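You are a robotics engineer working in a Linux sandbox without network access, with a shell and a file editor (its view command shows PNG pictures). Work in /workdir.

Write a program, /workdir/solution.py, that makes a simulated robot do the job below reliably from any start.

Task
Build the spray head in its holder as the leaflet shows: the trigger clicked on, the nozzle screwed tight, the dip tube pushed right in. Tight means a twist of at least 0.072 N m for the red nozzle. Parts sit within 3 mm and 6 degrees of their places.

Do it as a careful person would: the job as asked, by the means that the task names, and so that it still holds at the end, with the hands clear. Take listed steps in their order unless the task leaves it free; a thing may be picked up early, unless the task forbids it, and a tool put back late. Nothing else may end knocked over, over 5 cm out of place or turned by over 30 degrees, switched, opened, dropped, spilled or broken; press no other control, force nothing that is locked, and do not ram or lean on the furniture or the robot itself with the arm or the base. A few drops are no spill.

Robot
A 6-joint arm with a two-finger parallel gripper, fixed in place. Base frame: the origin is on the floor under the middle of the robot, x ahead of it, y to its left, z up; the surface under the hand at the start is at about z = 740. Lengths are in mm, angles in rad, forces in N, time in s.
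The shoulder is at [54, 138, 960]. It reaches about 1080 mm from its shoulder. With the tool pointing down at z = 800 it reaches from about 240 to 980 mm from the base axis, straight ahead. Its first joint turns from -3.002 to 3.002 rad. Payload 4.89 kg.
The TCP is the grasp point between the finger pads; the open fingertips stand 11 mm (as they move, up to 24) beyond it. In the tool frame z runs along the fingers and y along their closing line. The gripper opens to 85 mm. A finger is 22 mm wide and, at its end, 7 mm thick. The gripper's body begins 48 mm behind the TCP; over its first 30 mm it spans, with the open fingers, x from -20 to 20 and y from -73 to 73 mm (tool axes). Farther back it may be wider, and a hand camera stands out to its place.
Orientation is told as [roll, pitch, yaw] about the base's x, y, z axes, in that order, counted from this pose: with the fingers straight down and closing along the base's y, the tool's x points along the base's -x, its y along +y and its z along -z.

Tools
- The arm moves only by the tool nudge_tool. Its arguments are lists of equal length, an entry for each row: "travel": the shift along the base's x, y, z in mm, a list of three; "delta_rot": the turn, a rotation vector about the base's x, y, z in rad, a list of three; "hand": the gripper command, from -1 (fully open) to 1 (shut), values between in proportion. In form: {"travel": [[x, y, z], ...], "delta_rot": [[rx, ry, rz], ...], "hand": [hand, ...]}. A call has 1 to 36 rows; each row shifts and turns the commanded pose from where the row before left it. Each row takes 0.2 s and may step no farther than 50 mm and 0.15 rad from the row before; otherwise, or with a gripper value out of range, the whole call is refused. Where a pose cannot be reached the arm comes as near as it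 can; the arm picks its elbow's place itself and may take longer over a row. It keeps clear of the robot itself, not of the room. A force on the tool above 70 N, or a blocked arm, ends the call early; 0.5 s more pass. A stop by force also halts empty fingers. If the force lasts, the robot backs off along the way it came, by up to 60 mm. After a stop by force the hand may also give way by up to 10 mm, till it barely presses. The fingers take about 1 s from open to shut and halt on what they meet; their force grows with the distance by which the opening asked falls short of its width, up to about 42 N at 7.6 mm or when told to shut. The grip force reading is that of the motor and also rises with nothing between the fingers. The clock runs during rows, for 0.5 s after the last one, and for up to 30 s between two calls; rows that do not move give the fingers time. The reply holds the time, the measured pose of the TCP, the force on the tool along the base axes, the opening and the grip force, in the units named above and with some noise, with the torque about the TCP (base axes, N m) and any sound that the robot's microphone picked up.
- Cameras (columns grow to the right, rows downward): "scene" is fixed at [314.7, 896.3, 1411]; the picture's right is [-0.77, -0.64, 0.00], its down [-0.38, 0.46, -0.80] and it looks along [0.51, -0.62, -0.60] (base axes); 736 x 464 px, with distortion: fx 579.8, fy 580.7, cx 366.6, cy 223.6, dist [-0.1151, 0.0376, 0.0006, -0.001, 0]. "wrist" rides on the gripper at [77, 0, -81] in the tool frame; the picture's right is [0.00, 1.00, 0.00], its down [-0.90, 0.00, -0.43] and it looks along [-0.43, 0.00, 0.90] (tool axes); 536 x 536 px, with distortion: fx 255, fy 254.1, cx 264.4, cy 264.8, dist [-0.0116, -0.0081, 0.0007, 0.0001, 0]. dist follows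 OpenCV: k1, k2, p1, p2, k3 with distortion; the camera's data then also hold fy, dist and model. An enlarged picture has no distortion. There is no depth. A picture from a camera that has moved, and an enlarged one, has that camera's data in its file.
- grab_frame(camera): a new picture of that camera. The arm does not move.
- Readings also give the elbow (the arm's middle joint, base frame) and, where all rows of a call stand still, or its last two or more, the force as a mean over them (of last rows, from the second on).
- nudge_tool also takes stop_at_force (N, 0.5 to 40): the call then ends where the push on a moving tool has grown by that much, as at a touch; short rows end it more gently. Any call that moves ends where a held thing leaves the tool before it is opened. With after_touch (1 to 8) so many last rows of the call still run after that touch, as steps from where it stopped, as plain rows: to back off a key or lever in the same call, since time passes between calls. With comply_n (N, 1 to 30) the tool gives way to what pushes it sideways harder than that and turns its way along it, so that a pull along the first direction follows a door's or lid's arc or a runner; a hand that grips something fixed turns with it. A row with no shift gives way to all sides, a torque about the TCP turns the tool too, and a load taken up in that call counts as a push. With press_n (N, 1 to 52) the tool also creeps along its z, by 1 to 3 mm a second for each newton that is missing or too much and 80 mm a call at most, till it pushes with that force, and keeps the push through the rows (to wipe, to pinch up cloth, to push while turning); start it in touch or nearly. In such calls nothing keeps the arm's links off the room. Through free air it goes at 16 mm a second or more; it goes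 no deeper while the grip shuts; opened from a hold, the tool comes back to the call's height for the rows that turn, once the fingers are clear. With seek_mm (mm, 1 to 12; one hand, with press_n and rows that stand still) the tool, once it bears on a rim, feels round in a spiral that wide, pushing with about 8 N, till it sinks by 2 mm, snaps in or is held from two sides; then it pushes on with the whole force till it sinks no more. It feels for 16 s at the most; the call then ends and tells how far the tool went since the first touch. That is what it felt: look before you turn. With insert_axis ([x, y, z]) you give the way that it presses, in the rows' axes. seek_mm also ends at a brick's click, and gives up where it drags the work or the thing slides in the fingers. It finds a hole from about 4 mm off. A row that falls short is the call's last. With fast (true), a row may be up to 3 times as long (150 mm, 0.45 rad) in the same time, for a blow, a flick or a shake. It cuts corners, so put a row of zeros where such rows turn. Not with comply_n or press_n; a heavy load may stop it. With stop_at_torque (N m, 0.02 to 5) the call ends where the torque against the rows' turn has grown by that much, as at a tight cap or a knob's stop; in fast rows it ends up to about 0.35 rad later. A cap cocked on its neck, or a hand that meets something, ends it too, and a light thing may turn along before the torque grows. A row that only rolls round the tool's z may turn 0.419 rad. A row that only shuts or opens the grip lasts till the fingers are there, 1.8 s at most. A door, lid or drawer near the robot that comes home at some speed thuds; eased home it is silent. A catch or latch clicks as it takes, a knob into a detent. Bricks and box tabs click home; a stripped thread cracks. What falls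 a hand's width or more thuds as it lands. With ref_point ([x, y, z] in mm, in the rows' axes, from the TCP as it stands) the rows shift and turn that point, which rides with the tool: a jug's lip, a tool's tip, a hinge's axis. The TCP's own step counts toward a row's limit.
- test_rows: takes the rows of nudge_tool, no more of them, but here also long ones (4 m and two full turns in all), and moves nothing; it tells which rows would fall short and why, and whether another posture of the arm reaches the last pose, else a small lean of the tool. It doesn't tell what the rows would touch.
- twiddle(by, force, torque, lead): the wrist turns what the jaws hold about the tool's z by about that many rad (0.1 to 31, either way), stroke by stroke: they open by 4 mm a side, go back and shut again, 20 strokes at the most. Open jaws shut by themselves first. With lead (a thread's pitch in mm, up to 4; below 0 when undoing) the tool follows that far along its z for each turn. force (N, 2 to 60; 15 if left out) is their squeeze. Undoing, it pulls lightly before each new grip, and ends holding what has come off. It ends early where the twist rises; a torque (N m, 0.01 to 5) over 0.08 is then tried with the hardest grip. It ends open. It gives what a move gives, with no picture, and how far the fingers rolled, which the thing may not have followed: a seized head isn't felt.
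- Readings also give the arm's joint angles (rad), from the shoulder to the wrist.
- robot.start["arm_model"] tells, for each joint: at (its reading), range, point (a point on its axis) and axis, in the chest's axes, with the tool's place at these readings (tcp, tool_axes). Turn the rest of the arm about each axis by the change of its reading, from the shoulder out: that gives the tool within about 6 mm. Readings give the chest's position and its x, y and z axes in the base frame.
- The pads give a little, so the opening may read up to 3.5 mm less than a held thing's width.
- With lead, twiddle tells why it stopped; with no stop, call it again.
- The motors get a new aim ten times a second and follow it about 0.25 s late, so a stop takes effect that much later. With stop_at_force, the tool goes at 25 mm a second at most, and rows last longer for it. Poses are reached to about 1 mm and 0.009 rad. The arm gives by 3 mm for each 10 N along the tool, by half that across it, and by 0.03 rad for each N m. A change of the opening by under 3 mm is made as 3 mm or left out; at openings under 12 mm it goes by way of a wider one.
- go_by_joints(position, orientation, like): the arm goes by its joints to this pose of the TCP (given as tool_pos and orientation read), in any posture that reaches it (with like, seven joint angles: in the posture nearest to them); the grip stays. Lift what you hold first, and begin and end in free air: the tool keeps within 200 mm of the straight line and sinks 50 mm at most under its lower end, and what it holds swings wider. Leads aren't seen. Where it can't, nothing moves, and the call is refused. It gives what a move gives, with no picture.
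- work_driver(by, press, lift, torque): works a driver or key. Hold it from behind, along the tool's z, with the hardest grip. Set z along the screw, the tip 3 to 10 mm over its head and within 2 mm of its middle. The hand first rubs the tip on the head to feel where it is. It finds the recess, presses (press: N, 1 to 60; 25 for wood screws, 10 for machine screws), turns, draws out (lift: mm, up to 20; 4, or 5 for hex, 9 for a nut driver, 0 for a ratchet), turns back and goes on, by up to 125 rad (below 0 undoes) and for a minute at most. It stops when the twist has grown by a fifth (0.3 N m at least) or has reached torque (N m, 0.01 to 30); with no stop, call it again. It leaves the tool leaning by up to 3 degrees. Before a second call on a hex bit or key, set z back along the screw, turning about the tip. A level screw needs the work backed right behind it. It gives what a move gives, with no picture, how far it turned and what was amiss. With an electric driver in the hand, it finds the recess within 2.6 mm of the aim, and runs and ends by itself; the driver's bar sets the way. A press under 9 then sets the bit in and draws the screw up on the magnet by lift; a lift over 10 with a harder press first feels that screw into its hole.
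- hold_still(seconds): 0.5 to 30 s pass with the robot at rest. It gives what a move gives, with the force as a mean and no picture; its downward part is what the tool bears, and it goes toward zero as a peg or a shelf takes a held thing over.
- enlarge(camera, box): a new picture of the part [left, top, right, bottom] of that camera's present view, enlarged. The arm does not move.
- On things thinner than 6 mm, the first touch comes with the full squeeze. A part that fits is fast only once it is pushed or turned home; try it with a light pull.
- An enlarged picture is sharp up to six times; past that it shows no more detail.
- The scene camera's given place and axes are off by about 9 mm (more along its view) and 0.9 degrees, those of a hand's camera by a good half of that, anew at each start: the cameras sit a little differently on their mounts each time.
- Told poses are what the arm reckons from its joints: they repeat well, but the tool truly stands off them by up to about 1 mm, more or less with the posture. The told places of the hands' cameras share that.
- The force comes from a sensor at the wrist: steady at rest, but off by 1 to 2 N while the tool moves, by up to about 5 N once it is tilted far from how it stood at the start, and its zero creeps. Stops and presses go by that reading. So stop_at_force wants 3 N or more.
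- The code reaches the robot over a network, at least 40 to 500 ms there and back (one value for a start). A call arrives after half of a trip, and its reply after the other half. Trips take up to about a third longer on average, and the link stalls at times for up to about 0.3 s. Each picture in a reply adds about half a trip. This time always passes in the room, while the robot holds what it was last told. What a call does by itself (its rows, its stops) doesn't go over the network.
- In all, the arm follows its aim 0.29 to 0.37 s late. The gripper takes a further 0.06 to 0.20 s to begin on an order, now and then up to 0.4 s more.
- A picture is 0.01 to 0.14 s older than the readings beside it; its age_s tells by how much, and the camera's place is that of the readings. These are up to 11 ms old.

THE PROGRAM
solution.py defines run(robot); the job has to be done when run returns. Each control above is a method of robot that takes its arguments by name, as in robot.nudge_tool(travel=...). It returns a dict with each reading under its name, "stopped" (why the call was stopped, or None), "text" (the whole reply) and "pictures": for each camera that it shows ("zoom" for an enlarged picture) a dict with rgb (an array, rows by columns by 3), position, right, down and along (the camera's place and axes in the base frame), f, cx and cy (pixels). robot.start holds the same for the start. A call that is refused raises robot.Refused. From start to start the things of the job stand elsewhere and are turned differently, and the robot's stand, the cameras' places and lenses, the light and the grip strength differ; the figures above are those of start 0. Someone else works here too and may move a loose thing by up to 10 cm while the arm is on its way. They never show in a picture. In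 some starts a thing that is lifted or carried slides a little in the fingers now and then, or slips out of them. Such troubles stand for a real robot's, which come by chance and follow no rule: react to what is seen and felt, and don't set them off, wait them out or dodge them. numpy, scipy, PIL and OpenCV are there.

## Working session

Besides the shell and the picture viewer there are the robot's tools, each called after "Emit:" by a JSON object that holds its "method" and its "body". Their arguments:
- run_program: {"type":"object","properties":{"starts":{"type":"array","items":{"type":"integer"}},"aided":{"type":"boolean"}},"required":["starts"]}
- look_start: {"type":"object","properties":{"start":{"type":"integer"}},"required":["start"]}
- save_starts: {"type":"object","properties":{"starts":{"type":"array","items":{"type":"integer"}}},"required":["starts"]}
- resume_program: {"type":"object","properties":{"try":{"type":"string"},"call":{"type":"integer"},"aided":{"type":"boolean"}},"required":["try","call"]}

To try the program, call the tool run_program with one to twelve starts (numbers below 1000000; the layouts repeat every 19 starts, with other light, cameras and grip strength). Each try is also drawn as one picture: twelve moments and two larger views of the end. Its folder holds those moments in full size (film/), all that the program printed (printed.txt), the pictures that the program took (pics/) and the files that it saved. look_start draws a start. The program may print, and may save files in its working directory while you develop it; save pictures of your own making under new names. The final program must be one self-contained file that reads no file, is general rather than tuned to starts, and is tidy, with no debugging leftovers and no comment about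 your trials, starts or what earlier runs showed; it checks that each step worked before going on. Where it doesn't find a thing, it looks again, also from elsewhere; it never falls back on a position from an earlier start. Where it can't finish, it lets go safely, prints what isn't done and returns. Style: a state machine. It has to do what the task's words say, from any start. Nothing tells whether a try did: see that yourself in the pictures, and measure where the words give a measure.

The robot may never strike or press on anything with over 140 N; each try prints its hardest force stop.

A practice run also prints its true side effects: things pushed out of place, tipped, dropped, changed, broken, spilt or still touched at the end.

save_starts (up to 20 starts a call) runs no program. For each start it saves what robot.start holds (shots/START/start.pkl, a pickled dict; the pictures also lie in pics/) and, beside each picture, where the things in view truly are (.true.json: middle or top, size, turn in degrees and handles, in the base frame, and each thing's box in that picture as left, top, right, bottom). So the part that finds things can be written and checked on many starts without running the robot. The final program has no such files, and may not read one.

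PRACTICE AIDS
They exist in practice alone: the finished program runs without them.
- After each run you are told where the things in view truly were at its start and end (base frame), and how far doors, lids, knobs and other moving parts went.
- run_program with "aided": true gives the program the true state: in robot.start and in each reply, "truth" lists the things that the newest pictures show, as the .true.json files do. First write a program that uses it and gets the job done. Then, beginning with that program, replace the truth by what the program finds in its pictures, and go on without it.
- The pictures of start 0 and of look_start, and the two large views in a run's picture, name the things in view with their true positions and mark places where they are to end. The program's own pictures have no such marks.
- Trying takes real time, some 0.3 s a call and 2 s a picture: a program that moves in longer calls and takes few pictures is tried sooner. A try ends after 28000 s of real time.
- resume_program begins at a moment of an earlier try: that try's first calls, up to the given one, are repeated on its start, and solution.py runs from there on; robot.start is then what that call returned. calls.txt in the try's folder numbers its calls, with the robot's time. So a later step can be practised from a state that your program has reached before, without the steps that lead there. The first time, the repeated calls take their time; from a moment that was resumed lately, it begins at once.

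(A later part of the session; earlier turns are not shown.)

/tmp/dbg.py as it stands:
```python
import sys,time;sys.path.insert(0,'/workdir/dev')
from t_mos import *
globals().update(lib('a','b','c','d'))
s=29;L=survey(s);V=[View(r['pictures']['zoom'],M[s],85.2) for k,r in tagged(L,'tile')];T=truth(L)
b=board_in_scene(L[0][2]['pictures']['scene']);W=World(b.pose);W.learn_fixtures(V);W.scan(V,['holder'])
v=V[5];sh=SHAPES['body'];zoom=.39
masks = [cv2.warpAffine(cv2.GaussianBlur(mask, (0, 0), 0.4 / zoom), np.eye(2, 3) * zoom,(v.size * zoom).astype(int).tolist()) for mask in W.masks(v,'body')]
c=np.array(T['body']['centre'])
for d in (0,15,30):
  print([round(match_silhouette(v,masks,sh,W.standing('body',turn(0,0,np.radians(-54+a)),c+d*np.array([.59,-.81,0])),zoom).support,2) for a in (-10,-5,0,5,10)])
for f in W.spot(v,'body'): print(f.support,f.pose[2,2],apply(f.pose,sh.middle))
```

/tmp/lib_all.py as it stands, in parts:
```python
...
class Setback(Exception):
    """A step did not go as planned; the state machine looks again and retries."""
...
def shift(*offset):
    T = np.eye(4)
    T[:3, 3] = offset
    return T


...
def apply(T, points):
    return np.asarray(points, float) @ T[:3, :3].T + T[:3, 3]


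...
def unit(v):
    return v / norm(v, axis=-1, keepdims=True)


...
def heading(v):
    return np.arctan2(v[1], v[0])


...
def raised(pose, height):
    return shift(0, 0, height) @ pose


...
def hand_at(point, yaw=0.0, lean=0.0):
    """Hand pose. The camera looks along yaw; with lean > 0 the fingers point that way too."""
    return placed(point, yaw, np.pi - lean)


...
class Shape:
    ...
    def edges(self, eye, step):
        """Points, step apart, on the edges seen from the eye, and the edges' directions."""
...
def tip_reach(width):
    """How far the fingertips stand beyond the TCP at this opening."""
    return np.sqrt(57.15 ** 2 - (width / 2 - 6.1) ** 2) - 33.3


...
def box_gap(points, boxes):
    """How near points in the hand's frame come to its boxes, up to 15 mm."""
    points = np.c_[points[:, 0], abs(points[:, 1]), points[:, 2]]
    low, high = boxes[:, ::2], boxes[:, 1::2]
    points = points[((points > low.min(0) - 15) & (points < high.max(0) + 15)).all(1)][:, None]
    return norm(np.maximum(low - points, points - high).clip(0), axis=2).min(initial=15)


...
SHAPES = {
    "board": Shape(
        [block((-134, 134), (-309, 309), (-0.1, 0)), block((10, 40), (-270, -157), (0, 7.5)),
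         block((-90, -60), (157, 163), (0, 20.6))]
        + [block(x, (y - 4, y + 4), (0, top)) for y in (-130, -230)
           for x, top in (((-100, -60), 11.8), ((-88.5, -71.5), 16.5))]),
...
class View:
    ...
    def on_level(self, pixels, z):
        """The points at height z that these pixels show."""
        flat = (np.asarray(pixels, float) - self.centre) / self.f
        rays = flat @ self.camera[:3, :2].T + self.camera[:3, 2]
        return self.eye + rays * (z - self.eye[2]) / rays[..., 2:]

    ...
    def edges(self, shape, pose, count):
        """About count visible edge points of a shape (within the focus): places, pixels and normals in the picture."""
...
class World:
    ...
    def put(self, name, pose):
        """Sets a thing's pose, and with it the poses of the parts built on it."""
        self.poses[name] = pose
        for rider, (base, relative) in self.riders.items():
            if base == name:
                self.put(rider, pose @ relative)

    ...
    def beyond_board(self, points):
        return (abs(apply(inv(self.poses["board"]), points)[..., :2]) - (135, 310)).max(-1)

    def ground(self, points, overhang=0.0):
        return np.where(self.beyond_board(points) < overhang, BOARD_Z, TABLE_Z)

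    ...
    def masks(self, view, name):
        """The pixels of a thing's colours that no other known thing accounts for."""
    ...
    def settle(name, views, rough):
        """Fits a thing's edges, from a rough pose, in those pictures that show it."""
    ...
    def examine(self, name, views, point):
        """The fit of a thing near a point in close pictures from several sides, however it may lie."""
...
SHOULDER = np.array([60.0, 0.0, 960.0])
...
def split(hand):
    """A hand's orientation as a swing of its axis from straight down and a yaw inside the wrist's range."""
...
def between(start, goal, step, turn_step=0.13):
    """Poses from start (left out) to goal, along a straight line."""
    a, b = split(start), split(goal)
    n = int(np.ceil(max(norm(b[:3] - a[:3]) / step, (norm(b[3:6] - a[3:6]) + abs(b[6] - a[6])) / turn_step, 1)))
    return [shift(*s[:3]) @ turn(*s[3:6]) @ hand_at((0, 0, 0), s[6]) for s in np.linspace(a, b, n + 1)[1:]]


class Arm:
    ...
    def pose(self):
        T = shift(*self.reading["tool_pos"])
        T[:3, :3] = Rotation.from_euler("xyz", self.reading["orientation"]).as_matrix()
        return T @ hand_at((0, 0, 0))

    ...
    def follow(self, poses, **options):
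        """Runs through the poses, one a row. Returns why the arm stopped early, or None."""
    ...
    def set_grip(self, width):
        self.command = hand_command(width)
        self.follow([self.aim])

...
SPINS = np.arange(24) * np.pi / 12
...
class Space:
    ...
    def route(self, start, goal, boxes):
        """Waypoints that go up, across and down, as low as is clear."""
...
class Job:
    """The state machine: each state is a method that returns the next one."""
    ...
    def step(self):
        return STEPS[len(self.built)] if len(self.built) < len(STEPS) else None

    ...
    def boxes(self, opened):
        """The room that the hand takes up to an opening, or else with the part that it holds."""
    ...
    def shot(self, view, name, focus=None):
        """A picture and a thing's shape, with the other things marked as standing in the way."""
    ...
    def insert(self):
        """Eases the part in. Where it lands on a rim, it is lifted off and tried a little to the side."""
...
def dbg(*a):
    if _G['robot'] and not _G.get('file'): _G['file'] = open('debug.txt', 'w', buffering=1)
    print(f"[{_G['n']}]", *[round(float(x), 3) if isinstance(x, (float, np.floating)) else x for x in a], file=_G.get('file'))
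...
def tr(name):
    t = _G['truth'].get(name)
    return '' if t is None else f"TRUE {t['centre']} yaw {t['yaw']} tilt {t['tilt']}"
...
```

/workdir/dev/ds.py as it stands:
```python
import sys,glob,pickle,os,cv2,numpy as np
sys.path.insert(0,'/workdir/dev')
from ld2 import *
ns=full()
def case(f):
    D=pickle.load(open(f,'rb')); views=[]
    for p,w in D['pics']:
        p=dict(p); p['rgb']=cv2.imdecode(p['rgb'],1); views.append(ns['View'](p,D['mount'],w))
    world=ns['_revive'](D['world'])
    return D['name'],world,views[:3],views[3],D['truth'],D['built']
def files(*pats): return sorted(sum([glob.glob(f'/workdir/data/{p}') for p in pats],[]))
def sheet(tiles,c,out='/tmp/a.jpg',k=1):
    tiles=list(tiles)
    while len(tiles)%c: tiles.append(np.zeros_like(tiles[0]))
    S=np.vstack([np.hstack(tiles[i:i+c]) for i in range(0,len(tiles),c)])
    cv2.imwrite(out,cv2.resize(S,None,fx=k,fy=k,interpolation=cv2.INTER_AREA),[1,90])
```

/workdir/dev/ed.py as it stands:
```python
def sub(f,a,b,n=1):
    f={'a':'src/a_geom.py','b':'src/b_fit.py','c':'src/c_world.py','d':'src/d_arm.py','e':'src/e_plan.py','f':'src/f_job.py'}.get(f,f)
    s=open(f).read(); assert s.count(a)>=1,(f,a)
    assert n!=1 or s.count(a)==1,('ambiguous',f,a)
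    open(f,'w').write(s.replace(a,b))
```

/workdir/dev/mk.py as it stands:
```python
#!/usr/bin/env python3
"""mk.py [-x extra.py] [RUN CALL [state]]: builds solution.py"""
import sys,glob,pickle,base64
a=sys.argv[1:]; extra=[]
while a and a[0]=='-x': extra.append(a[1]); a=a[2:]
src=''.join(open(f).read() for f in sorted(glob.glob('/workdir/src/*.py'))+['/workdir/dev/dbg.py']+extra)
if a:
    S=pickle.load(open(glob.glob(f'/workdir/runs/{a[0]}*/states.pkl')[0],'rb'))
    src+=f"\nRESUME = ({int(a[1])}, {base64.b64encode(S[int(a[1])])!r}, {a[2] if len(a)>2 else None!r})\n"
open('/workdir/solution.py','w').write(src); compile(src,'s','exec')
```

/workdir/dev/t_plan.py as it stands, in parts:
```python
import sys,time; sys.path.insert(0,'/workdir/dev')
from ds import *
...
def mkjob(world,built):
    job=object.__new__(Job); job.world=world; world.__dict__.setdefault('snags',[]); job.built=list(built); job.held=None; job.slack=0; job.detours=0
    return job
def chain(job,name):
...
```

```bash
cd /workdir; awk '/STATE find spring/{f=1} /STATE find piston/{f=0} f' runs/024_start41/debug.txt | grep -v "examine\|line up\|confirm\|in hand" | cut -c1-230; grep -h "shove" runs/024_start55/debug.txt | cut -c1-200
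```

```text
[60] STATE find spring t=132 cpu=38
[67] study spring [] 0.701 [712.63 297.25 746.61] x->132.1 z[0.742 0.67  0.   ] middle [717.67 301.8  746.61] TRUE [718.0, 302.0, 746.0] yaw 132.0 tilt 90
[67] STATE plan spring t=142 cpu=43
[67] STATE shove spring t=142 cpu=44
[67] shove [695.67 301.8  773.52] x->180.0 z[ 0.  0. -1.] [723.67 301.8  773.52] x->180.0 z[ 0.  0. -1.]
[73] STATE find spring t=164 cpu=46
[76]   scan spring ['0.53+0.76@[744. 304.]', '0.53+0.86@[744. 303.]', '0.49+0.87@[743. 301.]', '0.36+0.54@[622. 358.]', '0.36+0.59@[622. 361.]'] TRUE [742.0, 302.0, 746.0] yaw 136.0 tilt 90
[81] study spring [] 0.741 [737.15 296.08 747.39] x->136.1 z[ 0.694  0.72  -0.   ] middle [741.87 300.98 747.39] TRUE [742.0, 302.0, 746.0] yaw 136.0 tilt 90
[81] STATE plan spring t=174 cpu=51
[81] STATE shove spring t=174 cpu=52
[81] shove [736.17 279.73 770.52] x->165.0 z[ 0. -0. -1.] [743.42 306.78 770.52] x->165.0 z[ 0. -0. -1.]
[86] STATE find spring t=193 cpu=53
[94] study spring [] 0.7 [750.68 326.79 746.04] x->-34.0 z[-0.558 -0.83   0.   ] middle [746.88 321.14 746.04] TRUE [747.0, 321.0, 746.0] yaw 143.0 tilt 90
[94] STATE plan spring t=203 cpu=57
[94] setback: there is no room to grip the spring
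[94] STATE recover spring t=203 cpu=92
[95] STATE find spring t=235 cpu=92
[102] study spring [] 0.749 [751.08 326.28 747.25] x->-36.0 z[-0.588 -0.809  0.   ] middle [747.08 320.78 747.25] TRUE [747.0, 321.0, 746.0] yaw 143.0 tilt 90
[102] STATE plan spring t=243 cpu=96
[102] plan False 20 -1.562 19.1 [740.61 325.49 767.1 ] x->144.0 z[-0. -0. -1.] 9.556 [472.75 404.85 774.15] x->180.0 z[-0.  0. -1.]
[102] STATE pick spring t=243 cpu=109
[110] gripped 13.9 of 13.6 short 1.0 standoff 31 [0.3 0.2 0.7] [-0.03, 0.02, 0.0]
[111] STATE put_down spring t=276 cpu=110
[114]   stopped: stopped in row 9: the force on the tool changed by as much as was asked; the commanded pose now lies on the row's line, as far along as the tool got
[116] put down [-0.01  0.81  2.05]
[118] STATE find spring t=291 cpu=110
[126] study spring [] 0.748 [482.   399.38 756.02] x->-179.4 z[-0.01  1.    0.  ] middle [481.93 406.18 756.02] TRUE [482.0, 406.0, 755.0] yaw -180.0 tilt 90
[126] STATE plan spring t=302 cpu=115
[126] plan False 8 4.323 20.2 [481.78 421.04 776.48] x->-89.4 z[ 0.007 -0.707 -0.707] 11.503 [460.96 384.56 770.36] x->-165.0 z[ 0.683  0.183 -0.707]
[126] STATE pick spring t=302 cpu=118
[135] gripped 11.5 of 11.2 short 0.0 standoff 19 [0.9 2.  1.5] [-0.08, 0.1, -0.03]
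[136] STATE put_down spring t=327 cpu=119
[139]   stopped: stopped in row 8: the force on the tool changed by as much as was asked; the commanded pose now lies on the row's line, as far along as the tool got
[141] put down [-0.02 -0.    3.55]
[143] STATE find spring t=343 cpu=119
[151] study spring [] 0.736 [481.32 390.41 751.08] x->42.5 z[ 0. -0.  1.] middle [481.32 390.41 757.88] TRUE [481.0, 391.0, 756.0] yaw 90.0 tilt 0
[151] STATE plan spring t=355 cpu=124
[151] plan True 0 6.982 20.2 [481.32 390.4  782.53] x->-148.6 z[-0.  0. -1.] 2.414 [-0.   -0.   31.45] x->-25.1 z[ 0.  0. -1.]
[151] STATE pick spring t=355 cpu=124
[158] gripped 12.1 of 11.2 short 0.0 standoff 15 [-0.1 -0.1  1.1] [0.02, -0.03, 0.01]
[159] STATE carry spring t=374 cpu=125
[165] STATE insert spring t=383 cpu=126
[167] insert 0 0 0.0 out 17.739 [ 0.2 -0.2  1. ]
[167] STATE release spring t=388 cpu=126
[169] STATE inspect spring t=393 cpu=126
[176] base 0.728 [ 0.22 -0.13 -0.  ] -0.001
[176] AFTER spring 0.701 0.66 [-1.22 -0.54] [0.67] 0.018 False TRUE [591.0, 375.0, 800.0] yaw 144.0 tilt 0 TRUE [591.0, 373.0, 809.0] yaw -90.0 tilt 0
[354] STATE shove tube t=660 cpu=126
[354] shove [588.02 125.86 773.52] x->-15.0 z[-0.  0. -1.] [560.98 133.11 773.52] x->-15.0 z[-0.  0. -1.]
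```

```bash
cd /workdir; python3 - <<'E'
import sys; sys.path.insert(0,'dev')
from ed import sub
sub('e','''        ways = np.c_[np.cos(SPINS), np.sin(SPINS), 0 * SPINS]
        to_edge = world.beyond_board(target + 25 * ways) * np.sign(world.beyond_board(target))
        rooms = 0.6 * things.query((target + 25 * ways)[:, :2])[0].clip(max=60) + to_edge.clip(max=40)
        heights = [z for z in world.ground(target) + np.array((1.5, 4, 7, 10, 13.5)) if z < top - 1]
        for k, z in sorted(product(range(len(ways)), heights), key=lambda option: option[1] - rooms[option[0]]):
            for side in SPINS[::6]:
                hand = hand_at((*target[:2], z + tip_reach(0)), SPINS[k] + side)
                backs = [shift(*-distance * ways[k]) @ hand for distance in range(8, 100, 2)]
                first = next((pose for pose in backs if box_gap(apply(inv(pose), skin), boxes) > 2), backs[-1])
                poses = [raised(first, height) for height in (40, 20, 8)]
                poses += [shift(*distance * ways[k]) @ first for distance in range(0, 29, 7)]
''','''        ways = np.array([(length * np.cos(a), length * np.sin(a), 0) for length in (14, 26) for a in SPINS])
        to_edge = world.beyond_board(target + ways) * np.sign(world.beyond_board(target))
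        rooms = 2 / (1 / things.query((target + ways)[:, :2])[0].clip(1, 60) + 1 / to_edge.clip(1, 60))
        heights = [z for z in world.ground(target) + np.array((1.5, 4, 7, 10, 13.5)) if z < top - 0.3]
        for k, z in sorted(product(range(len(ways)), heights), key=lambda option: option[1] / 3 - rooms[option[0]]):
            for side in SPINS[::6]:
                hand = hand_at((*target[:2], z + tip_reach(0)), heading(ways[k]) + side)
                backs = [shift(*-distance * unit(ways[k])) @ hand for distance in range(8, 100, 2)]
                first = next((pose for pose in backs if box_gap(apply(inv(pose), skin), boxes) > 2), backs[-1])
                poses = [raised(first, height) for height in (40, 20, 8)]
                poses += [shift(*share * ways[k]) @ first for share in np.linspace(0, 1.15, 5)]
''')
sub('e','''    @staticmethod
    def detour(start, goal):
        """A pose half way, drawn toward the robot."""
        poses = [start] + between(start, goal, 15)
        middle = poses[len(poses) // 2]
        return shift(*unit((SHOULDER - middle[:3, 3]) * (1, 1, 0)) * 90) @ middle
''','''    def detour(self, start, goal):
        """A pose half way, drawn toward the robot but not toward the table's edge."""
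        poses = [start] + between(start, goal, 15)
        middle = poses[len(poses) // 2]
        room = np.clip(apply(inv(self.world.poses["board"]), middle[:3, 3])[0] + 70, 0, 90)
        return shift(*unit((SHOULDER - middle[:3, 3]) * (1, 1, 0)) * room) @ middle
''')
sub('e','''        merit = (np.minimum(things.query(spots[:, :2])[0], 85) - 0.05 * norm(spots - near, axis=1)
                 - 0.5 * (norm(spots[:, :2], axis=1) - 780).clip(0) - 0.5 * (self.world.beyond_board(spots) + 70).clip(0))
''','''        merit = (np.minimum(things.query(spots[:, :2])[0], 75) - 0.08 * norm(spots - near, axis=1)
                 - 0.5 * (norm(spots[:, :2], axis=1) - 780).clip(0) - (self.world.beyond_board(spots) + 75).clip(0))
''')
sub('e','''                    pairs += [(hold, place._replace(merit=place.merit + merit))
''','''                    pairs += [(hold, place._replace(merit=place.merit + merit - effort(hold, place)))
''')
sub('e','''class Space:
''','''def effort(hold, place):
    """Grows with the way and the turn from one hold to another."""
    change = split(place.pose @ place.grasp.hand) - split(hold.pose @ hold.grasp.hand)
    return norm(change[:3]) / 200 + 0.4 * abs(change[6])


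class Space:
''')
sub('e',"fits=z == 49) for z in (49, 25, 37, 62, 76, 93, 110)]","fits=40 < z < 65)\n             for z in (49, 56, 63, 43, 25, 36, 76, 93, 110)]")
sub('f','''        arm, holder, out = self.arm, self.world.poses["holder"], self.step.clear + 3
''','''        arm, holder, out = self.arm, self.world.poses["holder"], 19  # the tip is under the trigger by then
''')
E
cat > /tmp/t3.py <<'E'
import sys; sys.path.insert(0,'/workdir/dev')
from t_plan import *
ns['dbg']=lambda *a:None
seen=set()
for f in sorted(files('tube_02[234]*'),key=lambda f:(int(f.split('s')[-1].split('_')[0])%19,f.split('_')[1],int(f.split('_')[-1][:-4]))):
    lay=int(f.split('s')[-1].split('_')[0])%19
    if lay in seen: continue
    seen.add(lay)
    name,w,views,wide,t,b=case(f); job=mkjob(w,b)
    if name not in w.poses: continue
    fit=w.settle(name,views,w.poses[name]); w.put(name,fit.pose)
    print(lay,chain(job,name), '' if job.for_seat else job.place.pose[:3,3])
E
python3 /tmp/t3.py; python3 dev/t_plan.py 'spring_024s41*' | tail -5
```

```text
body 74 6
spring 21 1
piston 21 1
trigger 38 6
pin 21 1
nozzle 21 1
tube 18 8
0 SEAT g5 m6.9/5.7 lean0.03 0.3s 
1 down g16 m6.3/10.3 lean0.09 2.2s > SEAT g1 m6.0/6.4 lean0.03 0.3s 
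2 SEAT g5 m4.3/6.1 lean0.03 0.3s 
3 SEAT g1 m5.6/6.4 lean0.15 0.2s 
4 down g14 m6.9/10.5 lean0.01 0.8s > SEAT g1 m5.6/6.0 lean0.03 0.2s 
5 down g15 m6.6/11.6 lean0.00 1.1s > SEAT g1 m6.9/6.1 lean0.03 0.2s 
6 down g16 m6.9/10.8 lean0.03 0.9s > SEAT g3 m6.5/5.6 lean0.03 0.3s 
7 SEAT g1 m6.3/6.4 lean0.03 0.3s 
spring_024s41_126 0.75 err [-0.1  0.2  1. ] tilt 90/90 4.2s | down g8 m4.3/11.1 lean0.79 3.1s > SEAT g0 m7.0/2.4 lean0.00 0.3s
spring_024s41_151 0.73 err [ 0.4 -0.6  2. ] tilt 0/0 4.3s | SEAT g0 m7.0/2.4 lean0.00 0.3s
spring_024s41_67 0.72 err [-0.3 -0.2  0.6] tilt 90/90 4.1s | shove [15. 26.] z750.0 2.8s > down g5 m3.3/9.3 lean0.79 1.5s > SEAT g0 m6.9/2.4 lean0.00 0.2s
spring_024s41_81 0.74 err [-0.1 -1.   1.4] tilt 90/90 3.9s | shove [ 0. 30.] z747.0 3.3s > down g5 m1.4/9.2 lean0.79 1.7s > SEAT g0 m6.9/2.4 lean0.00 0.2s
spring_024s41_94 0.64 err [-0.5 -0.7  0.2] tilt 172/90 3.5s | SEAT g0 m1.7/2.4 lean0.14 0.3sTraceback (most recent call last):
  File "/tmp/t3.py", line 12, in <module>
    print(lay,chain(job,name), '' if job.for_seat else job.place.pose[:3,3])
                                                       ^^^^^^^^^
AttributeError: 'Job' object has no attribute 'place'. Did you mean: 'plan'?
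```

```bash
cd /workdir; sed -i "s/, '' if job.for_seat else job.place.pose\[:3,3\])/)/; s/fit=w.settle(name,views,w.poses\[name\]); w.put/point=views[0].on_level(views[0].size\/2,apply(w.poses[name],SHAPES[name].middle)[2]); fit=w.examine(name,[job.shot(v,name)[0] for v in views],point); w.put/; s/if lay in seen: continue/if lay in seen or lay<8: continue/" /tmp/t3.py; python3 /tmp/t3.py | tail -11; cat > /tmp/t1.py <<'E'
import sys; sys.path.insert(0,'/workdir/dev')
from t_plan import *
f=files('spring_024s41_94*')[0]
name,w,views,wide,t,b=case(f); job=mkjob(w,b)
point=views[0].on_level(views[0].size/2,apply(w.poses[name],SHAPES[name].middle)[2])
print(point,w.middle(name))
fit=w.examine(name,[job.shot(v,name)[0] for v in views],point); w.put(name,fit.pose)
ims=[]
for v in views:
    im=v.rgb.copy()
    for u,x in v.edges(SHAPES[name],fit.pose,300)[1]: im[int(x),int(u)]=(255,255,0)
    m=(np.dstack([sum(w.masks(v,name))]*3)*255).clip(0,255).astype(np.uint8)
    ims.append(np.vstack([im,m]))
cv2.imwrite('/tmp/a.jpg',cv2.resize(np.hstack(ims)[...,::-1],None,fx=.7,fy=.7))
E
python3 /tmp/t1.py | tail -2; grep "^\[94\]   ex" runs/024_start41/debug.txt
```

```text
8 SEAT g1 m6.2/6.3 lean0.00 0.2s
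9 SEAT g1 m5.7/6.3 lean0.14 0.3s
10 SEAT g1 m6.7/5.7 lean0.01 0.3s
11 SEAT g1 m6.4/6.4 lean0.03 0.3s
12 SEAT g4 m6.8/6.9 lean0.05 0.2s
13 SEAT g1 m6.3/6.4 lean0.03 0.2s
14 SEAT g1 m5.4/6.1 lean0.04 0.2s
15 down g16 m6.1/11.6 lean0.10 0.8s > SEAT g3 m6.3/6.4 lean0.03 0.3s
16 SEAT g3 m6.3/5.6 lean0.02 0.3s
17 shove [-30.   0.] z750.0 1.3s > SEAT g1 m6.3/6.4 lean0.02 0.3s
18 SEAT g7 m2.7/5.0 lean0.03 0.3s
[745.34 314.48 747.39] [745.49 314.5  747.39]
[0]   examine ['0.04(0.64/-1.0/-1)', '-0.19(0.64/1.0/-3)', '0.01(0.69/-0.0/-1)', '0.02(0.67/-0.1/0)', '-0.16(0.63/0.3/-3)', '-0.05(0.66/-0.1/1)', '-0.25(0.74/0.1/-4)']
[94]   examine ['-0.03(0.60/-1.0/-2)', '-0.09(0.63/1.0/-2)', '-0.06(0.56/-0.9/-1)', '0.08(0.70/0.1/-1)', '0.04(0.69/0.0/1)', '-0.05(0.66/-0.1/1)', '-0.25(0.74/0.1/-4)']
```

View /tmp/a.jpg

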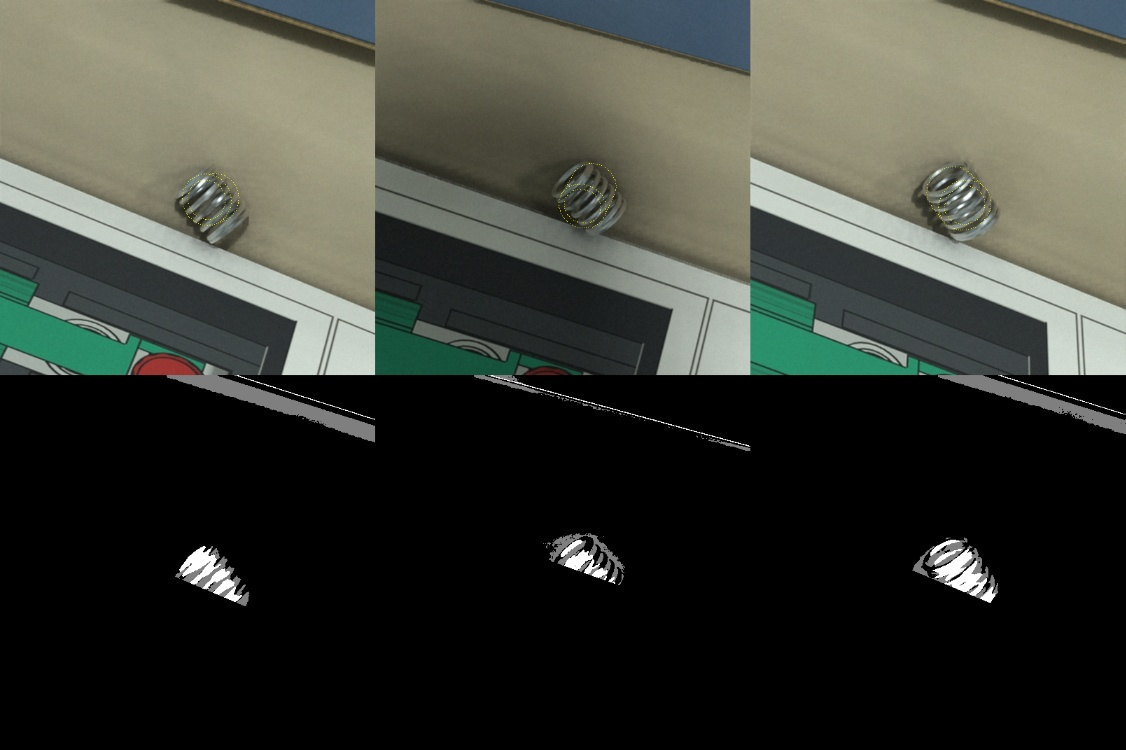

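```bash
cd /workdir; cat > dev/hook_drop.py <<'E'


# ---- development only: lets parts go on the way, to practise the recovery
_travel, _drops = Job.travel, {}
def _dropping_travel(self, goal):
    name = self.step.part if self.step else None
    rng = np.random.default_rng(int(abs(self.arm.robot.start['pictures']['wrist']['f']) * 1000) + len(self.built) * 7 + _drops.get(name, 0))
    if self.held is not None and self.gripping and self.slack == 0 and _drops.get(name, 0) < 1 and self.for_seat:
        _drops[name] = 1
        if rng.random() < 0.75:
            way = [self.arm.aim] + (Space(self.world).route(self.arm.aim, goal, self.boxes(0)) or [goal])
            poses = [p for a, b in zip(way, way[1:]) for p in between(a, b, 15)]
            share = rng.uniform(0.15, 1.0)
            self.arm.follow(poses[:max(1, round(share * len(poses)))])
            self.arm.set_grip(self.arm.width + 14)
            self.arm.set_grip(self.arm.width + 0.1)
            self.arm.set_grip(0)
            dbg('HOOK dropped', name, round(share, 2), self.arm.pose[:3, 3], self.arm.width, tr(name))
            raise Setback("the part has left the fingers")
    return _travel(self, goal)
Job.travel = _dropping_travel
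E
python3 dev/mk.py -x dev/hook_drop.py
```

```text
(no output)
```

Emit:
{"method": "run_program", "body": {"starts": [60,61,62,63,64,65,66,67,68,69], "aided": true}}

```text
start 60: the program ran to its end; ended at 2579 s after 1117 calls; force stops 0; side effects: none; picture: runs/025_start60/film.png
truly, at the start (base frame, mm): spray head holder middle [590.0, 320.0, 772.0], turned -90.0 degrees; pump body middle [584.0, 638.0, 785.0], turned 101.0 degrees; steel spring middle [718.0, 302.0, 746.0], turned 132.0 degrees; blue piston middle [549.0, 135.0, 761.0], turned 53.0 degrees; orange swirl pin middle [702.0, 252.0, 759.0], turned -17.0 degrees; white dip tube middle [489.0, 179.0, 766.0], turned 82.0 degrees; green trigger middle [495.0, 513.0, 765.0], turned -90.0 degrees; red nozzle middle [725.0, 16.0, 750.0], turned -114.0 degrees; blue work board middle [570.0, 320.0, 755.0], turned -90.0 degrees
truly, at the end (base frame, mm): spray head holder middle [591.0, 321.0, 772.0], turned -90.0 degrees; pump body middle [591.0, 374.0, 809.0], turned -90.0 degrees; blue piston middle [591.0, 375.0, 819.0], turned 7.0 degrees; white dip tube middle [591.0, 273.0, 789.0], turned -90.0 degrees; green trigger middle [591.0, 367.0, 834.0], turned -91.0 degrees; red nozzle middle [591.0, 399.0, 844.0], turned -60.0 degrees; blue work board middle [570.0, 320.0, 755.0], turned -90.0 degrees; leaflet middle [851.0, 344.0, 873.0], turned -97.0 degrees
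setback: the body is not to be seen
setback: the part has left the fingers
setback: a move fell short (None)
setback: a move fell short (None)
setback: the part has left the fingers
setback: the part has left the fingers
setback: the part has left the fingers
setback: the piston is not in its place
setback: the piston does not go in
setback: the piston does not go in
setback: the part has left the fingers
setback: the part has left the fingers
setback: the part has left the fingers
setback: the nozzle has moved
setback: the part has left the fingers
done: the spray head is built

start 61: the program ran to its end; ended at 1248 s after 497 calls; force stops 0; side effects: none; picture: runs/025_start61/film.png
truly, at the start (base frame, mm): spray head holder middle [620.0, 342.0, 772.0], turned 89.0 degrees; pump body middle [713.0, 656.0, 785.0], turned 51.0 degrees; steel spring middle [587.0, 94.0, 756.0], turned -96.0 degrees; blue piston middle [754.0, 179.0, 761.0], turned 113.0 degrees; orange swirl pin middle [506.0, 288.0, 759.0], turned -90.0 degrees; white dip tube middle [517.0, 158.0, 752.0], turned 175.0 degrees; green trigger middle [593.0, 599.0, 757.0], turned 132.0 degrees; red nozzle middle [722.0, 124.0, 760.0], turned 89.0 degrees
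truly, at the end (base frame, mm): spray head holder middle [620.0, 342.0, 772.0], turned 89.0 degrees; pump body middle [620.0, 289.0, 809.0], turned 89.0 degrees; blue piston middle [620.0, 288.0, 819.0], turned 146.0 degrees; orange swirl pin middle [506.0, 288.0, 759.0], turned -90.0 degrees; white dip tube middle [517.0, 158.0, 752.0], turned 175.0 degrees; green trigger middle [621.0, 517.0, 756.0], turned 162.0 degrees; red nozzle middle [722.0, 124.0, 760.0], turned 89.0 degrees; blue work board middle [620.0, 370.0, 755.0], turned -90.0 degrees; leaflet middle [925.0, 454.0, 873.0], turned -98.0 degrees; orange t-shirt middle [836.0, 823.0, 770.0], its own corners (two of the hem, then the upper outer ends) [[804.0, 812.0, 748.0], [830.0, 805.0, 741.0], [894.0, 737.0, 741.0], [809.0, 923.0, 742.0]], the middle of its top edge [880.0, 840.0, 742.0], 22% lying open
setback: the part has left the fingers
setback: the part has left the fingers
setback: the spring has moved
setback: the part has left the fingers
setback: the spring is not where it was
setback: the part has left the fingers
setback: the part has left the fingers
setback: the piston is not in its place
setback: the part has left the fingers
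setback: there is no room to grip the trigger
setback: there is no room to grip the trigger
setback: there is no room to grip the trigger
setback: there is no room to grip the trigger
setback: there is no room to grip the trigger
setback: there is no room to grip the trigger
setback: there is no room to grip the trigger
setback: there is no room to grip the trigger
setback: there is no room to grip the trigger
setback: there is no room to grip the trigger
setback: there is no room to grip the trigger
setback: there is no room to grip the trigger
setback: there is no room to grip the trigger
setback: there is no room to grip the trigger
not done: trigger, pin, nozzle, tube

start 62: the program ran to its end; ended at 1439 s after 809 calls; force stops 0; side effects: none; picture: runs/025_start62/film.png
truly, at the start (base frame, mm): spray head holder middle [574.0, 315.0, 772.0], turned -61.0 degrees; pump body middle [607.0, 584.0, 785.0], turned -18.0 degrees; steel spring middle [457.0, 68.0, 756.0], turned -154.0 degrees; blue piston middle [481.0, 130.0, 761.0], turned -3.0 degrees; orange swirl pin middle [492.0, 96.0, 759.0], turned 115.0 degrees; white dip tube middle [466.0, 173.0, 752.0], turned -174.0 degrees; green trigger middle [523.0, 514.0, 757.0], turned 165.0 degrees; red nozzle middle [728.0, 58.0, 750.0], turned 89.0 degrees; blue work board middle [565.0, 317.0, 755.0], turned -90.0 degrees
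truly, at the end (base frame, mm): spray head holder middle [573.0, 315.0, 772.0], turned -61.0 degrees; pump body middle [548.0, 361.0, 809.0], turned -60.0 degrees; blue piston middle [548.0, 362.0, 819.0], turned 156.0 degrees; white dip tube middle [598.0, 273.0, 789.0], turned -61.0 degrees; green trigger middle [552.0, 355.0, 834.0], turned -60.0 degrees; red nozzle middle [536.0, 383.0, 844.0], turned 128.0 degrees; blue work board middle [565.0, 317.0, 755.0], turned -90.0 degrees; leaflet middle [866.0, 402.0, 873.0], turned -95.0 degrees
setback: the part has left the fingers
setback: the body is not held as planned
setback: the part has left the fingers
setback: the part has left the fingers
setback: the piston is not in its place
setback: the part has left the fingers
setback: the part has left the fingers
setback: the trigger is not home
setback: the part has left the fingers
setback: the part has left the fingers
setback: the part has left the fingers
done: the spray head is built

start 63: the program ran to its end; ended at 531 s after 161 calls; force stops 0; side effects: none; picture: runs/025_start63/film.png
truly, at the start (base frame, mm): spray head holder middle [634.0, 350.0, 772.0], turned 36.0 degrees; pump body middle [639.0, 610.0, 785.0], turned 179.0 degrees; steel spring middle [610.0, 44.0, 756.0], turned 6.0 degrees; blue piston middle [741.0, 159.0, 761.0], turned -18.0 degrees; orange swirl pin middle [602.0, 115.0, 759.0], turned -53.0 degrees; white dip tube middle [541.0, 182.0, 754.0], turned -172.0 degrees; green trigger middle [529.0, 554.0, 757.0], turned 81.0 degrees; red nozzle middle [672.0, 70.0, 760.0], turned 20.0 degrees; blue work board middle [613.0, 321.0, 755.0], turned -90.0 degrees
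truly, at the end (base frame, mm): spray head holder middle [634.0, 351.0, 772.0], turned 36.0 degrees; pump body middle [632.0, 378.0, 785.0], turned 175.0 degrees; steel spring middle [610.0, 44.0, 756.0], turned 6.0 degrees; blue piston middle [741.0, 159.0, 761.0], turned -18.0 degrees; orange swirl pin middle [602.0, 115.0, 759.0], turned -53.0 degrees; white dip tube middle [541.0, 182.0, 754.0], turned -172.0 degrees; green trigger middle [529.0, 554.0, 757.0], turned 81.0 degrees; red nozzle middle [672.0, 70.0, 760.0], turned 20.0 degrees; blue work board middle [613.0, 321.0, 755.0], turned -90.0 degrees; leaflet middle [891.0, 269.0, 873.0], turned -84.0 degrees
setback: the part has left the fingers
setback: a move fell short (None)
setback: a move fell short (None)
setback: the part has left the fingers
setback: the body is not where it was
setback: there is no room to grip the body
setback: there is no room to grip the body
setback: there is no room to grip the body
setback: there is no room to grip the body
setback: there is no room to grip the body
setback: there is no room to grip the body
setback: there is no room to grip the body
setback: there is no room to grip the body
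not done: body, spring, piston, trigger, pin, nozzle, tube

start 64: the program ran to its end; ended at 630 s after 369 calls; force stops 0; side effects: none; picture: runs/025_start64/film.png
truly, at the start (base frame, mm): spray head holder middle [790.0, 420.0, 772.0], turned -90.0 degrees; pump body middle [851.0, 687.0, 785.0], turned -99.0 degrees; steel spring middle [738.0, 162.0, 756.0], turned 31.0 degrees; blue piston middle [848.0, 198.0, 761.0], turned -54.0 degrees; orange swirl pin middle [861.0, 406.0, 759.0], turned 137.0 degrees; white dip tube middle [660.0, 188.0, 754.0], turned 106.0 degrees; green trigger middle [717.0, 644.0, 757.0], turned -55.0 degrees; red nozzle middle [841.0, 143.0, 760.0], turned 155.0 degrees
truly, at the end (base frame, mm): spray head holder middle [790.0, 420.0, 772.0], turned -90.0 degrees; pump body middle [790.0, 473.0, 809.0], turned -90.0 degrees; steel spring middle [777.0, 402.0, 764.0], turned 78.0 degrees; blue piston middle [848.0, 198.0, 761.0], turned -54.0 degrees; orange swirl pin middle [861.0, 406.0, 759.0], turned 137.0 degrees; white dip tube middle [660.0, 188.0, 754.0], turned 106.0 degrees; green trigger middle [717.0, 644.0, 757.0], turned -55.0 degrees; red nozzle middle [841.0, 143.0, 760.0], turned 155.0 degrees; blue work board middle [770.0, 420.0, 755.0], turned -90.0 degrees
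setback: the part has left the fingers
setback: the part has left the fingers
setback: the part has left the fingers
setback: the spring is not where it was
setback: what looked like the spring is something else
setback: what looked like the spring is something else
setback: what looked like the spring is something else
setback: the spring is not where it was
setback: the spring is not where it was
setback: what looked like the spring is something else
setback: the spring is not where it was
setback: what looked like the spring is something else
setback: what looked like the spring is something else
setback: the spring is not to be seen
setback: the spring is not where it was
setback: what looked like the spring is something else
setback: the spring is not where it was
not done: spring, piston, trigger, pin, nozzle, tube

start 65: the program ran to its end; ended at 209 s after 110 calls; force stops 0; side effects: none; picture: runs/025_start65/film.png
truly, at the start (base frame, mm): spray head holder middle [699.0, 351.0, 772.0], turned -78.0 degrees; pump body middle [687.0, 553.0, 785.0], turned 6.0 degrees; steel spring middle [615.0, 41.0, 756.0], turned -123.0 degrees; blue piston middle [546.0, 182.0, 761.0], turned 37.0 degrees; orange swirl pin middle [725.0, 88.0, 759.0], turned 81.0 degrees; white dip tube middle [590.0, 138.0, 764.0], turned -90.0 degrees; green trigger middle [631.0, 500.0, 757.0], turned 5.0 degrees; red nozzle middle [834.0, 38.0, 750.0], turned -95.0 degrees
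truly, at the end (base frame, mm): spray head holder middle [699.0, 351.0, 772.0], turned -78.0 degrees; pump body middle [729.0, 300.0, 790.0], turned 8.0 degrees; steel spring middle [615.0, 41.0, 756.0], turned -123.0 degrees; blue piston middle [546.0, 182.0, 761.0], turned 37.0 degrees; orange swirl pin middle [725.0, 88.0, 759.0], turned 81.0 degrees; white dip tube middle [590.0, 138.0, 764.0], turned -90.0 degrees; green trigger middle [631.0, 500.0, 757.0], turned 5.0 degrees; red nozzle middle [834.0, 38.0, 750.0], turned -95.0 degrees; blue work board middle [670.0, 320.0, 755.0], turned -90.0 degrees; leaflet middle [929.0, 315.0, 873.0], turned -91.0 degrees
setback: the part has left the fingers
setback: a move fell short (None)
setback: a move fell short (None)
setback: a move fell short (None)
setback: a move fell short (None)
setback: a move fell short (None)
setback: a move fell short (None)
setback: a move fell short (None)
setback: a move fell short (None)
setback: a move fell short (None)
setback: a move fell short (None)
not done: body, spring, piston, trigger, pin, nozzle, tube
setback: the part has left the fingers

start 66: the program ran to its end; ended at 232 s after 129 calls; force stops 0; side effects: none; picture: runs/025_start66/film.png
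truly, at the start (base frame, mm): spray head holder middle [694.0, 381.0, 772.0], turned -79.0 degrees; pump body middle [758.0, 617.0, 785.0], turned 82.0 degrees; steel spring middle [526.0, 58.0, 747.0], turned 177.0 degrees; blue piston middle [791.0, 160.0, 761.0], turned -124.0 degrees; orange swirl pin middle [635.0, 172.0, 759.0], turned 150.0 degrees; white dip tube middle [572.0, 84.0, 765.0], turned 71.0 degrees; green trigger middle [595.0, 513.0, 765.0], turned -90.0 degrees; red nozzle middle [761.0, 47.0, 760.0], turned -113.0 degrees; blue work board middle [670.0, 320.0, 755.0], turned -90.0 degrees
truly, at the end (base frame, mm): spray head holder middle [694.0, 381.0, 772.0], turned -79.0 degrees; pump body middle [731.0, 226.0, 785.0], turned 0.0 degrees; steel spring middle [526.0, 58.0, 747.0], turned 177.0 degrees; blue piston middle [791.0, 160.0, 761.0], turned -124.0 degrees; orange swirl pin middle [635.0, 172.0, 759.0], turned 150.0 degrees; white dip tube middle [572.0, 84.0, 765.0], turned 71.0 degrees; green trigger middle [595.0, 513.0, 765.0], turned -90.0 degrees; red nozzle middle [761.0, 47.0, 760.0], turned -113.0 degrees; blue work board middle [670.0, 320.0, 755.0], turned -90.0 degrees; leaflet middle [959.0, 266.0, 873.0], turned -79.0 degrees
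setback: the part has left the fingers
setback: the body met something above its seat
setback: a move fell short (None)
setback: a move fell short (None)
setback: a move fell short (None)
setback: a move fell short (None)
setback: a move fell short (None)
setback: a move fell short (None)
setback: a move fell short (None)
setback: a move fell short (None)
setback: a move fell short (None)
not done: body, spring, piston, trigger, pin, nozzle, tube
setback: a move fell short (None)

start 67: the program ran to its end; ended at 209 s after 112 calls; force stops 0; side effects: none; picture: runs/025_start67/film.png
truly, at the start (base frame, mm): spray head holder middle [534.0, 311.0, 772.0], turned -18.0 degrees; pump body middle [663.0, 537.0, 785.0], turned -54.0 degrees; steel spring middle [438.0, 71.0, 756.0], turned -47.0 degrees; blue piston middle [681.0, 93.0, 761.0], turned -52.0 degrees; orange swirl pin middle [563.0, 175.0, 759.0], turned -161.0 degrees; white dip tube middle [466.0, 139.0, 752.0], turned 147.0 degrees; green trigger middle [495.0, 513.0, 765.0], turned -90.0 degrees; red nozzle middle [697.0, -20.0, 750.0], turned -141.0 degrees; blue work board middle [570.0, 320.0, 755.0], turned -90.0 degrees
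truly, at the end (base frame, mm): spray head holder middle [534.0, 311.0, 772.0], turned -18.0 degrees; pump body middle [597.0, 476.0, 785.0], turned 31.0 degrees; steel spring middle [438.0, 71.0, 756.0], turned -47.0 degrees; blue piston middle [681.0, 93.0, 761.0], turned -52.0 degrees; orange swirl pin middle [563.0, 175.0, 759.0], turned -161.0 degrees; white dip tube middle [466.0, 139.0, 752.0], turned 147.0 degrees; green trigger middle [495.0, 513.0, 765.0], turned -90.0 degrees; red nozzle middle [697.0, -20.0, 750.0], turned -141.0 degrees; blue work board middle [570.0, 320.0, 755.0], turned -90.0 degrees; leaflet middle [873.0, 413.0, 873.0], turned -90.0 degrees; orange t-shirt middle [786.0, 773.0, 770.0], its own corners (two of the hem, then the upper outer ends) [[754.0, 762.0, 748.0], [780.0, 755.0, 741.0], [844.0, 687.0, 741.0], [759.0, 873.0, 742.0]], the middle of its top edge [830.0, 790.0, 742.0], 22% lying open
setback: the part has left the fingers
setback: a move fell short (None)
setback: a move fell short (None)
setback: a move fell short (None)
setback: a move fell short (None)
setback: a move fell short (None)
setback: a move fell short (None)
setback: a move fell short (None)
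setback: a move fell short (None)
setback: a move fell short (None)
setback: a move fell short (None)
not done: body, spring, piston, trigger, pin, nozzle, tube
setback: a move fell short (None)

start 68: the program ran to its end; ended at 1269 s after 582 calls; force stops 0; side effects: none; picture: runs/025_start68/film.png
truly, at the start (base frame, mm): spray head holder middle [637.0, 264.0, 772.0], turned -106.0 degrees; pump body middle [717.0, 513.0, 785.0], turned 84.0 degrees; steel spring middle [595.0, 17.0, 756.0], turned -142.0 degrees; blue piston middle [589.0, 119.0, 761.0], turned -30.0 degrees; orange swirl pin middle [665.0, 54.0, 759.0], turned -133.0 degrees; white dip tube middle [496.0, 163.0, 754.0], turned -109.0 degrees; green trigger middle [576.0, 440.0, 757.0], turned -53.0 degrees; red nozzle middle [763.0, -8.0, 750.0], turned -89.0 degrees
truly, at the end (base frame, mm): spray head holder middle [637.0, 264.0, 772.0], turned -106.0 degrees; pump body middle [652.0, 315.0, 809.0], turned -106.0 degrees; blue piston middle [652.0, 315.0, 819.0], turned 26.0 degrees; white dip tube middle [625.0, 217.0, 789.0], turned -106.0 degrees; green trigger middle [650.0, 308.0, 834.0], turned -106.0 degrees; red nozzle middle [659.0, 339.0, 844.0], turned 130.0 degrees; blue work board middle [612.0, 272.0, 755.0], turned -91.0 degrees; leaflet middle [933.0, 263.0, 873.0], turned -82.0 degrees
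setback: the part has left the fingers
setback: the body is not held as planned
setback: the part has left the fingers
setback: the part has left the fingers
setback: the piston is not home
setback: the part has left the fingers
setback: the part has left the fingers
setback: the part has left the fingers
setback: the part has left the fingers
done: the spray head is built

start 69: the program ran to its end; ended at 613 s after 158 calls; force stops 0; side effects: none; picture: runs/025_start69/film.png
truly, at the start (base frame, mm): spray head holder middle [711.0, 327.0, 772.0], turned 27.0 degrees; pump body middle [747.0, 625.0, 785.0], turned 166.0 degrees; steel spring middle [614.0, 45.0, 756.0], turned -40.0 degrees; blue piston middle [586.0, 185.0, 761.0], turned 16.0 degrees; orange swirl pin middle [831.0, 162.0, 759.0], turned 61.0 degrees; white dip tube middle [610.0, 130.0, 753.0], turned 8.0 degrees; green trigger middle [645.0, 513.0, 765.0], turned -90.0 degrees; red nozzle middle [880.0, 18.0, 750.0], turned 91.0 degrees; blue work board middle [720.0, 320.0, 755.0], turned -90.0 degrees
truly, at the end (base frame, mm): spray head holder middle [711.0, 327.0, 772.0], turned 28.0 degrees; pump body middle [770.0, 673.0, 754.0], turned 148.0 degrees; steel spring middle [614.0, 45.0, 756.0], turned -40.0 degrees; blue piston middle [586.0, 185.0, 761.0], turned 16.0 degrees; orange swirl pin middle [831.0, 162.0, 759.0], turned 62.0 degrees; white dip tube middle [610.0, 130.0, 753.0], turned 8.0 degrees; green trigger middle [645.0, 513.0, 765.0], turned -90.0 degrees; orange t-shirt middle [936.0, 773.0, 770.0], its own corners (two of the hem, then the upper outer ends) [[904.0, 762.0, 748.0], [930.0, 755.0, 741.0], [994.0, 687.0, 741.0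], [909.0, 873.0, 742.0]], the middle of its top edge [980.0, 790.0, 742.0], 22% lying open; leaflet middle [1026.0, 322.0, 873.0], turned -88.0 degrees; blue work board middle [720.0, 320.0, 755.0], turned -90.0 degrees; pink face cloth middle [938.0, 1005.0, 761.0], its own corners [[914.0, 918.0, 752.0], [982.0, 973.0, 743.0], [1074.0, 997.0, 761.0], [851.0, 977.0, 748.0]], 31% lying open
setback: the part has left the fingers
setback: there is no room to grip the body
setback: there is no room to grip the body
setback: there is no room to grip the body
setback: there is no room to grip the body
setback: there is no room to grip the body
setback: there is no room to grip the body
setback: there is no room to grip the body
setback: there is no room to grip the body
setback: there is no room to grip the body
setback: there is no room to grip the body
setback: there is no room to grip the body
setback: there is no room to grip the body
setback: there is no room to grip the body
setback: there is no room to grip the body
not done: body, spring, piston, trigger, pin, nozzle, tube
```

```bash
cd /workdir; grep -h "HOOK" runs/025_start6[35679]/debug.txt | cut -c1-200; awk '/HOOK/{f=1} f' runs/025_start65/debug.txt | grep -v "examine\|line up\|confirm\|in hand" | head -24 | cut -c1-230
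```

```text
[44] HOOK dropped body 0.15 [653.5 567.3 834.6] 13.9 TRUE [630.0, 577.0, 785.0] yaw 159.0 tilt 0
[46] HOOK dropped body 0.15 [660.6 541.1 832.2] 13.9 TRUE [685.0, 541.0, 785.0] yaw -1.0 tilt 0
[44] HOOK dropped body 0.15 [744.8 571.9 833.9] 14.0 TRUE [757.0, 594.0, 785.0] yaw 60.0 tilt 1
[44] HOOK dropped body 0.15 [628.4 535.4 833.4] 14.0 TRUE [643.0, 518.0, 785.0] yaw -51.0 tilt 1
[44] HOOK dropped body 0.15 [760.7 607.1 865.4] 0.0 TRUE [770.0, 673.0, 754.0] yaw 148.0 tilt 103
[46] HOOK dropped body 0.15 [660.6 541.1 832.2] 13.9 TRUE [685.0, 541.0, 785.0] yaw -1.0 tilt 0
[46] setback: the part has left the fingers
[46] STATE recover body t=90 cpu=34
[47] STATE find body t=94 cpu=34
[54] study holder [] 0.826 [698.91 351.35 748.7 ] x->-78.2 z[-0.  0.  1.] middle [698.91 351.35 771.6 ] TRUE [699.0, 351.0, 772.0] yaw -78.0 tilt 0
[54] STATE replan body t=102 cpu=36
[54] STATE carry body t=102 cpu=36
[56] setback: a move fell short (None)
[56] STATE recover body t=108 cpu=37
[58] STATE find body t=112 cpu=37
[59] setback: a move fell short (None)
[59] STATE recover body t=116 cpu=37
[60] STATE find body t=117 cpu=37
[67] study holder [] 0.837 [698.78 351.22 748.7 ] x->-78.2 z[-0.  0.  1.] middle [698.78 351.22 771.6 ] TRUE [699.0, 351.0, 772.0] yaw -78.0 tilt 0
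[67] STATE replan body t=123 cpu=40
[67] STATE put_down body t=123 cpu=41
[68] setback: a move fell short (None)
[68] STATE recover body t=129 cpu=41
[70] STATE find body t=135 cpu=41
[71] setback: a move fell short (None)
[71] STATE recover body t=138 cpu=41
[72] STATE find body t=139 cpu=41
[79] study holder [] 0.826 [698.76 351.16 748.7 ] x->-78.2 z[-0.  0.  1.] middle [698.76 351.16 771.6 ] TRUE [699.0, 351.0, 772.0] yaw -78.0 tilt 0
[79] STATE replan body t=145 cpu=44
```

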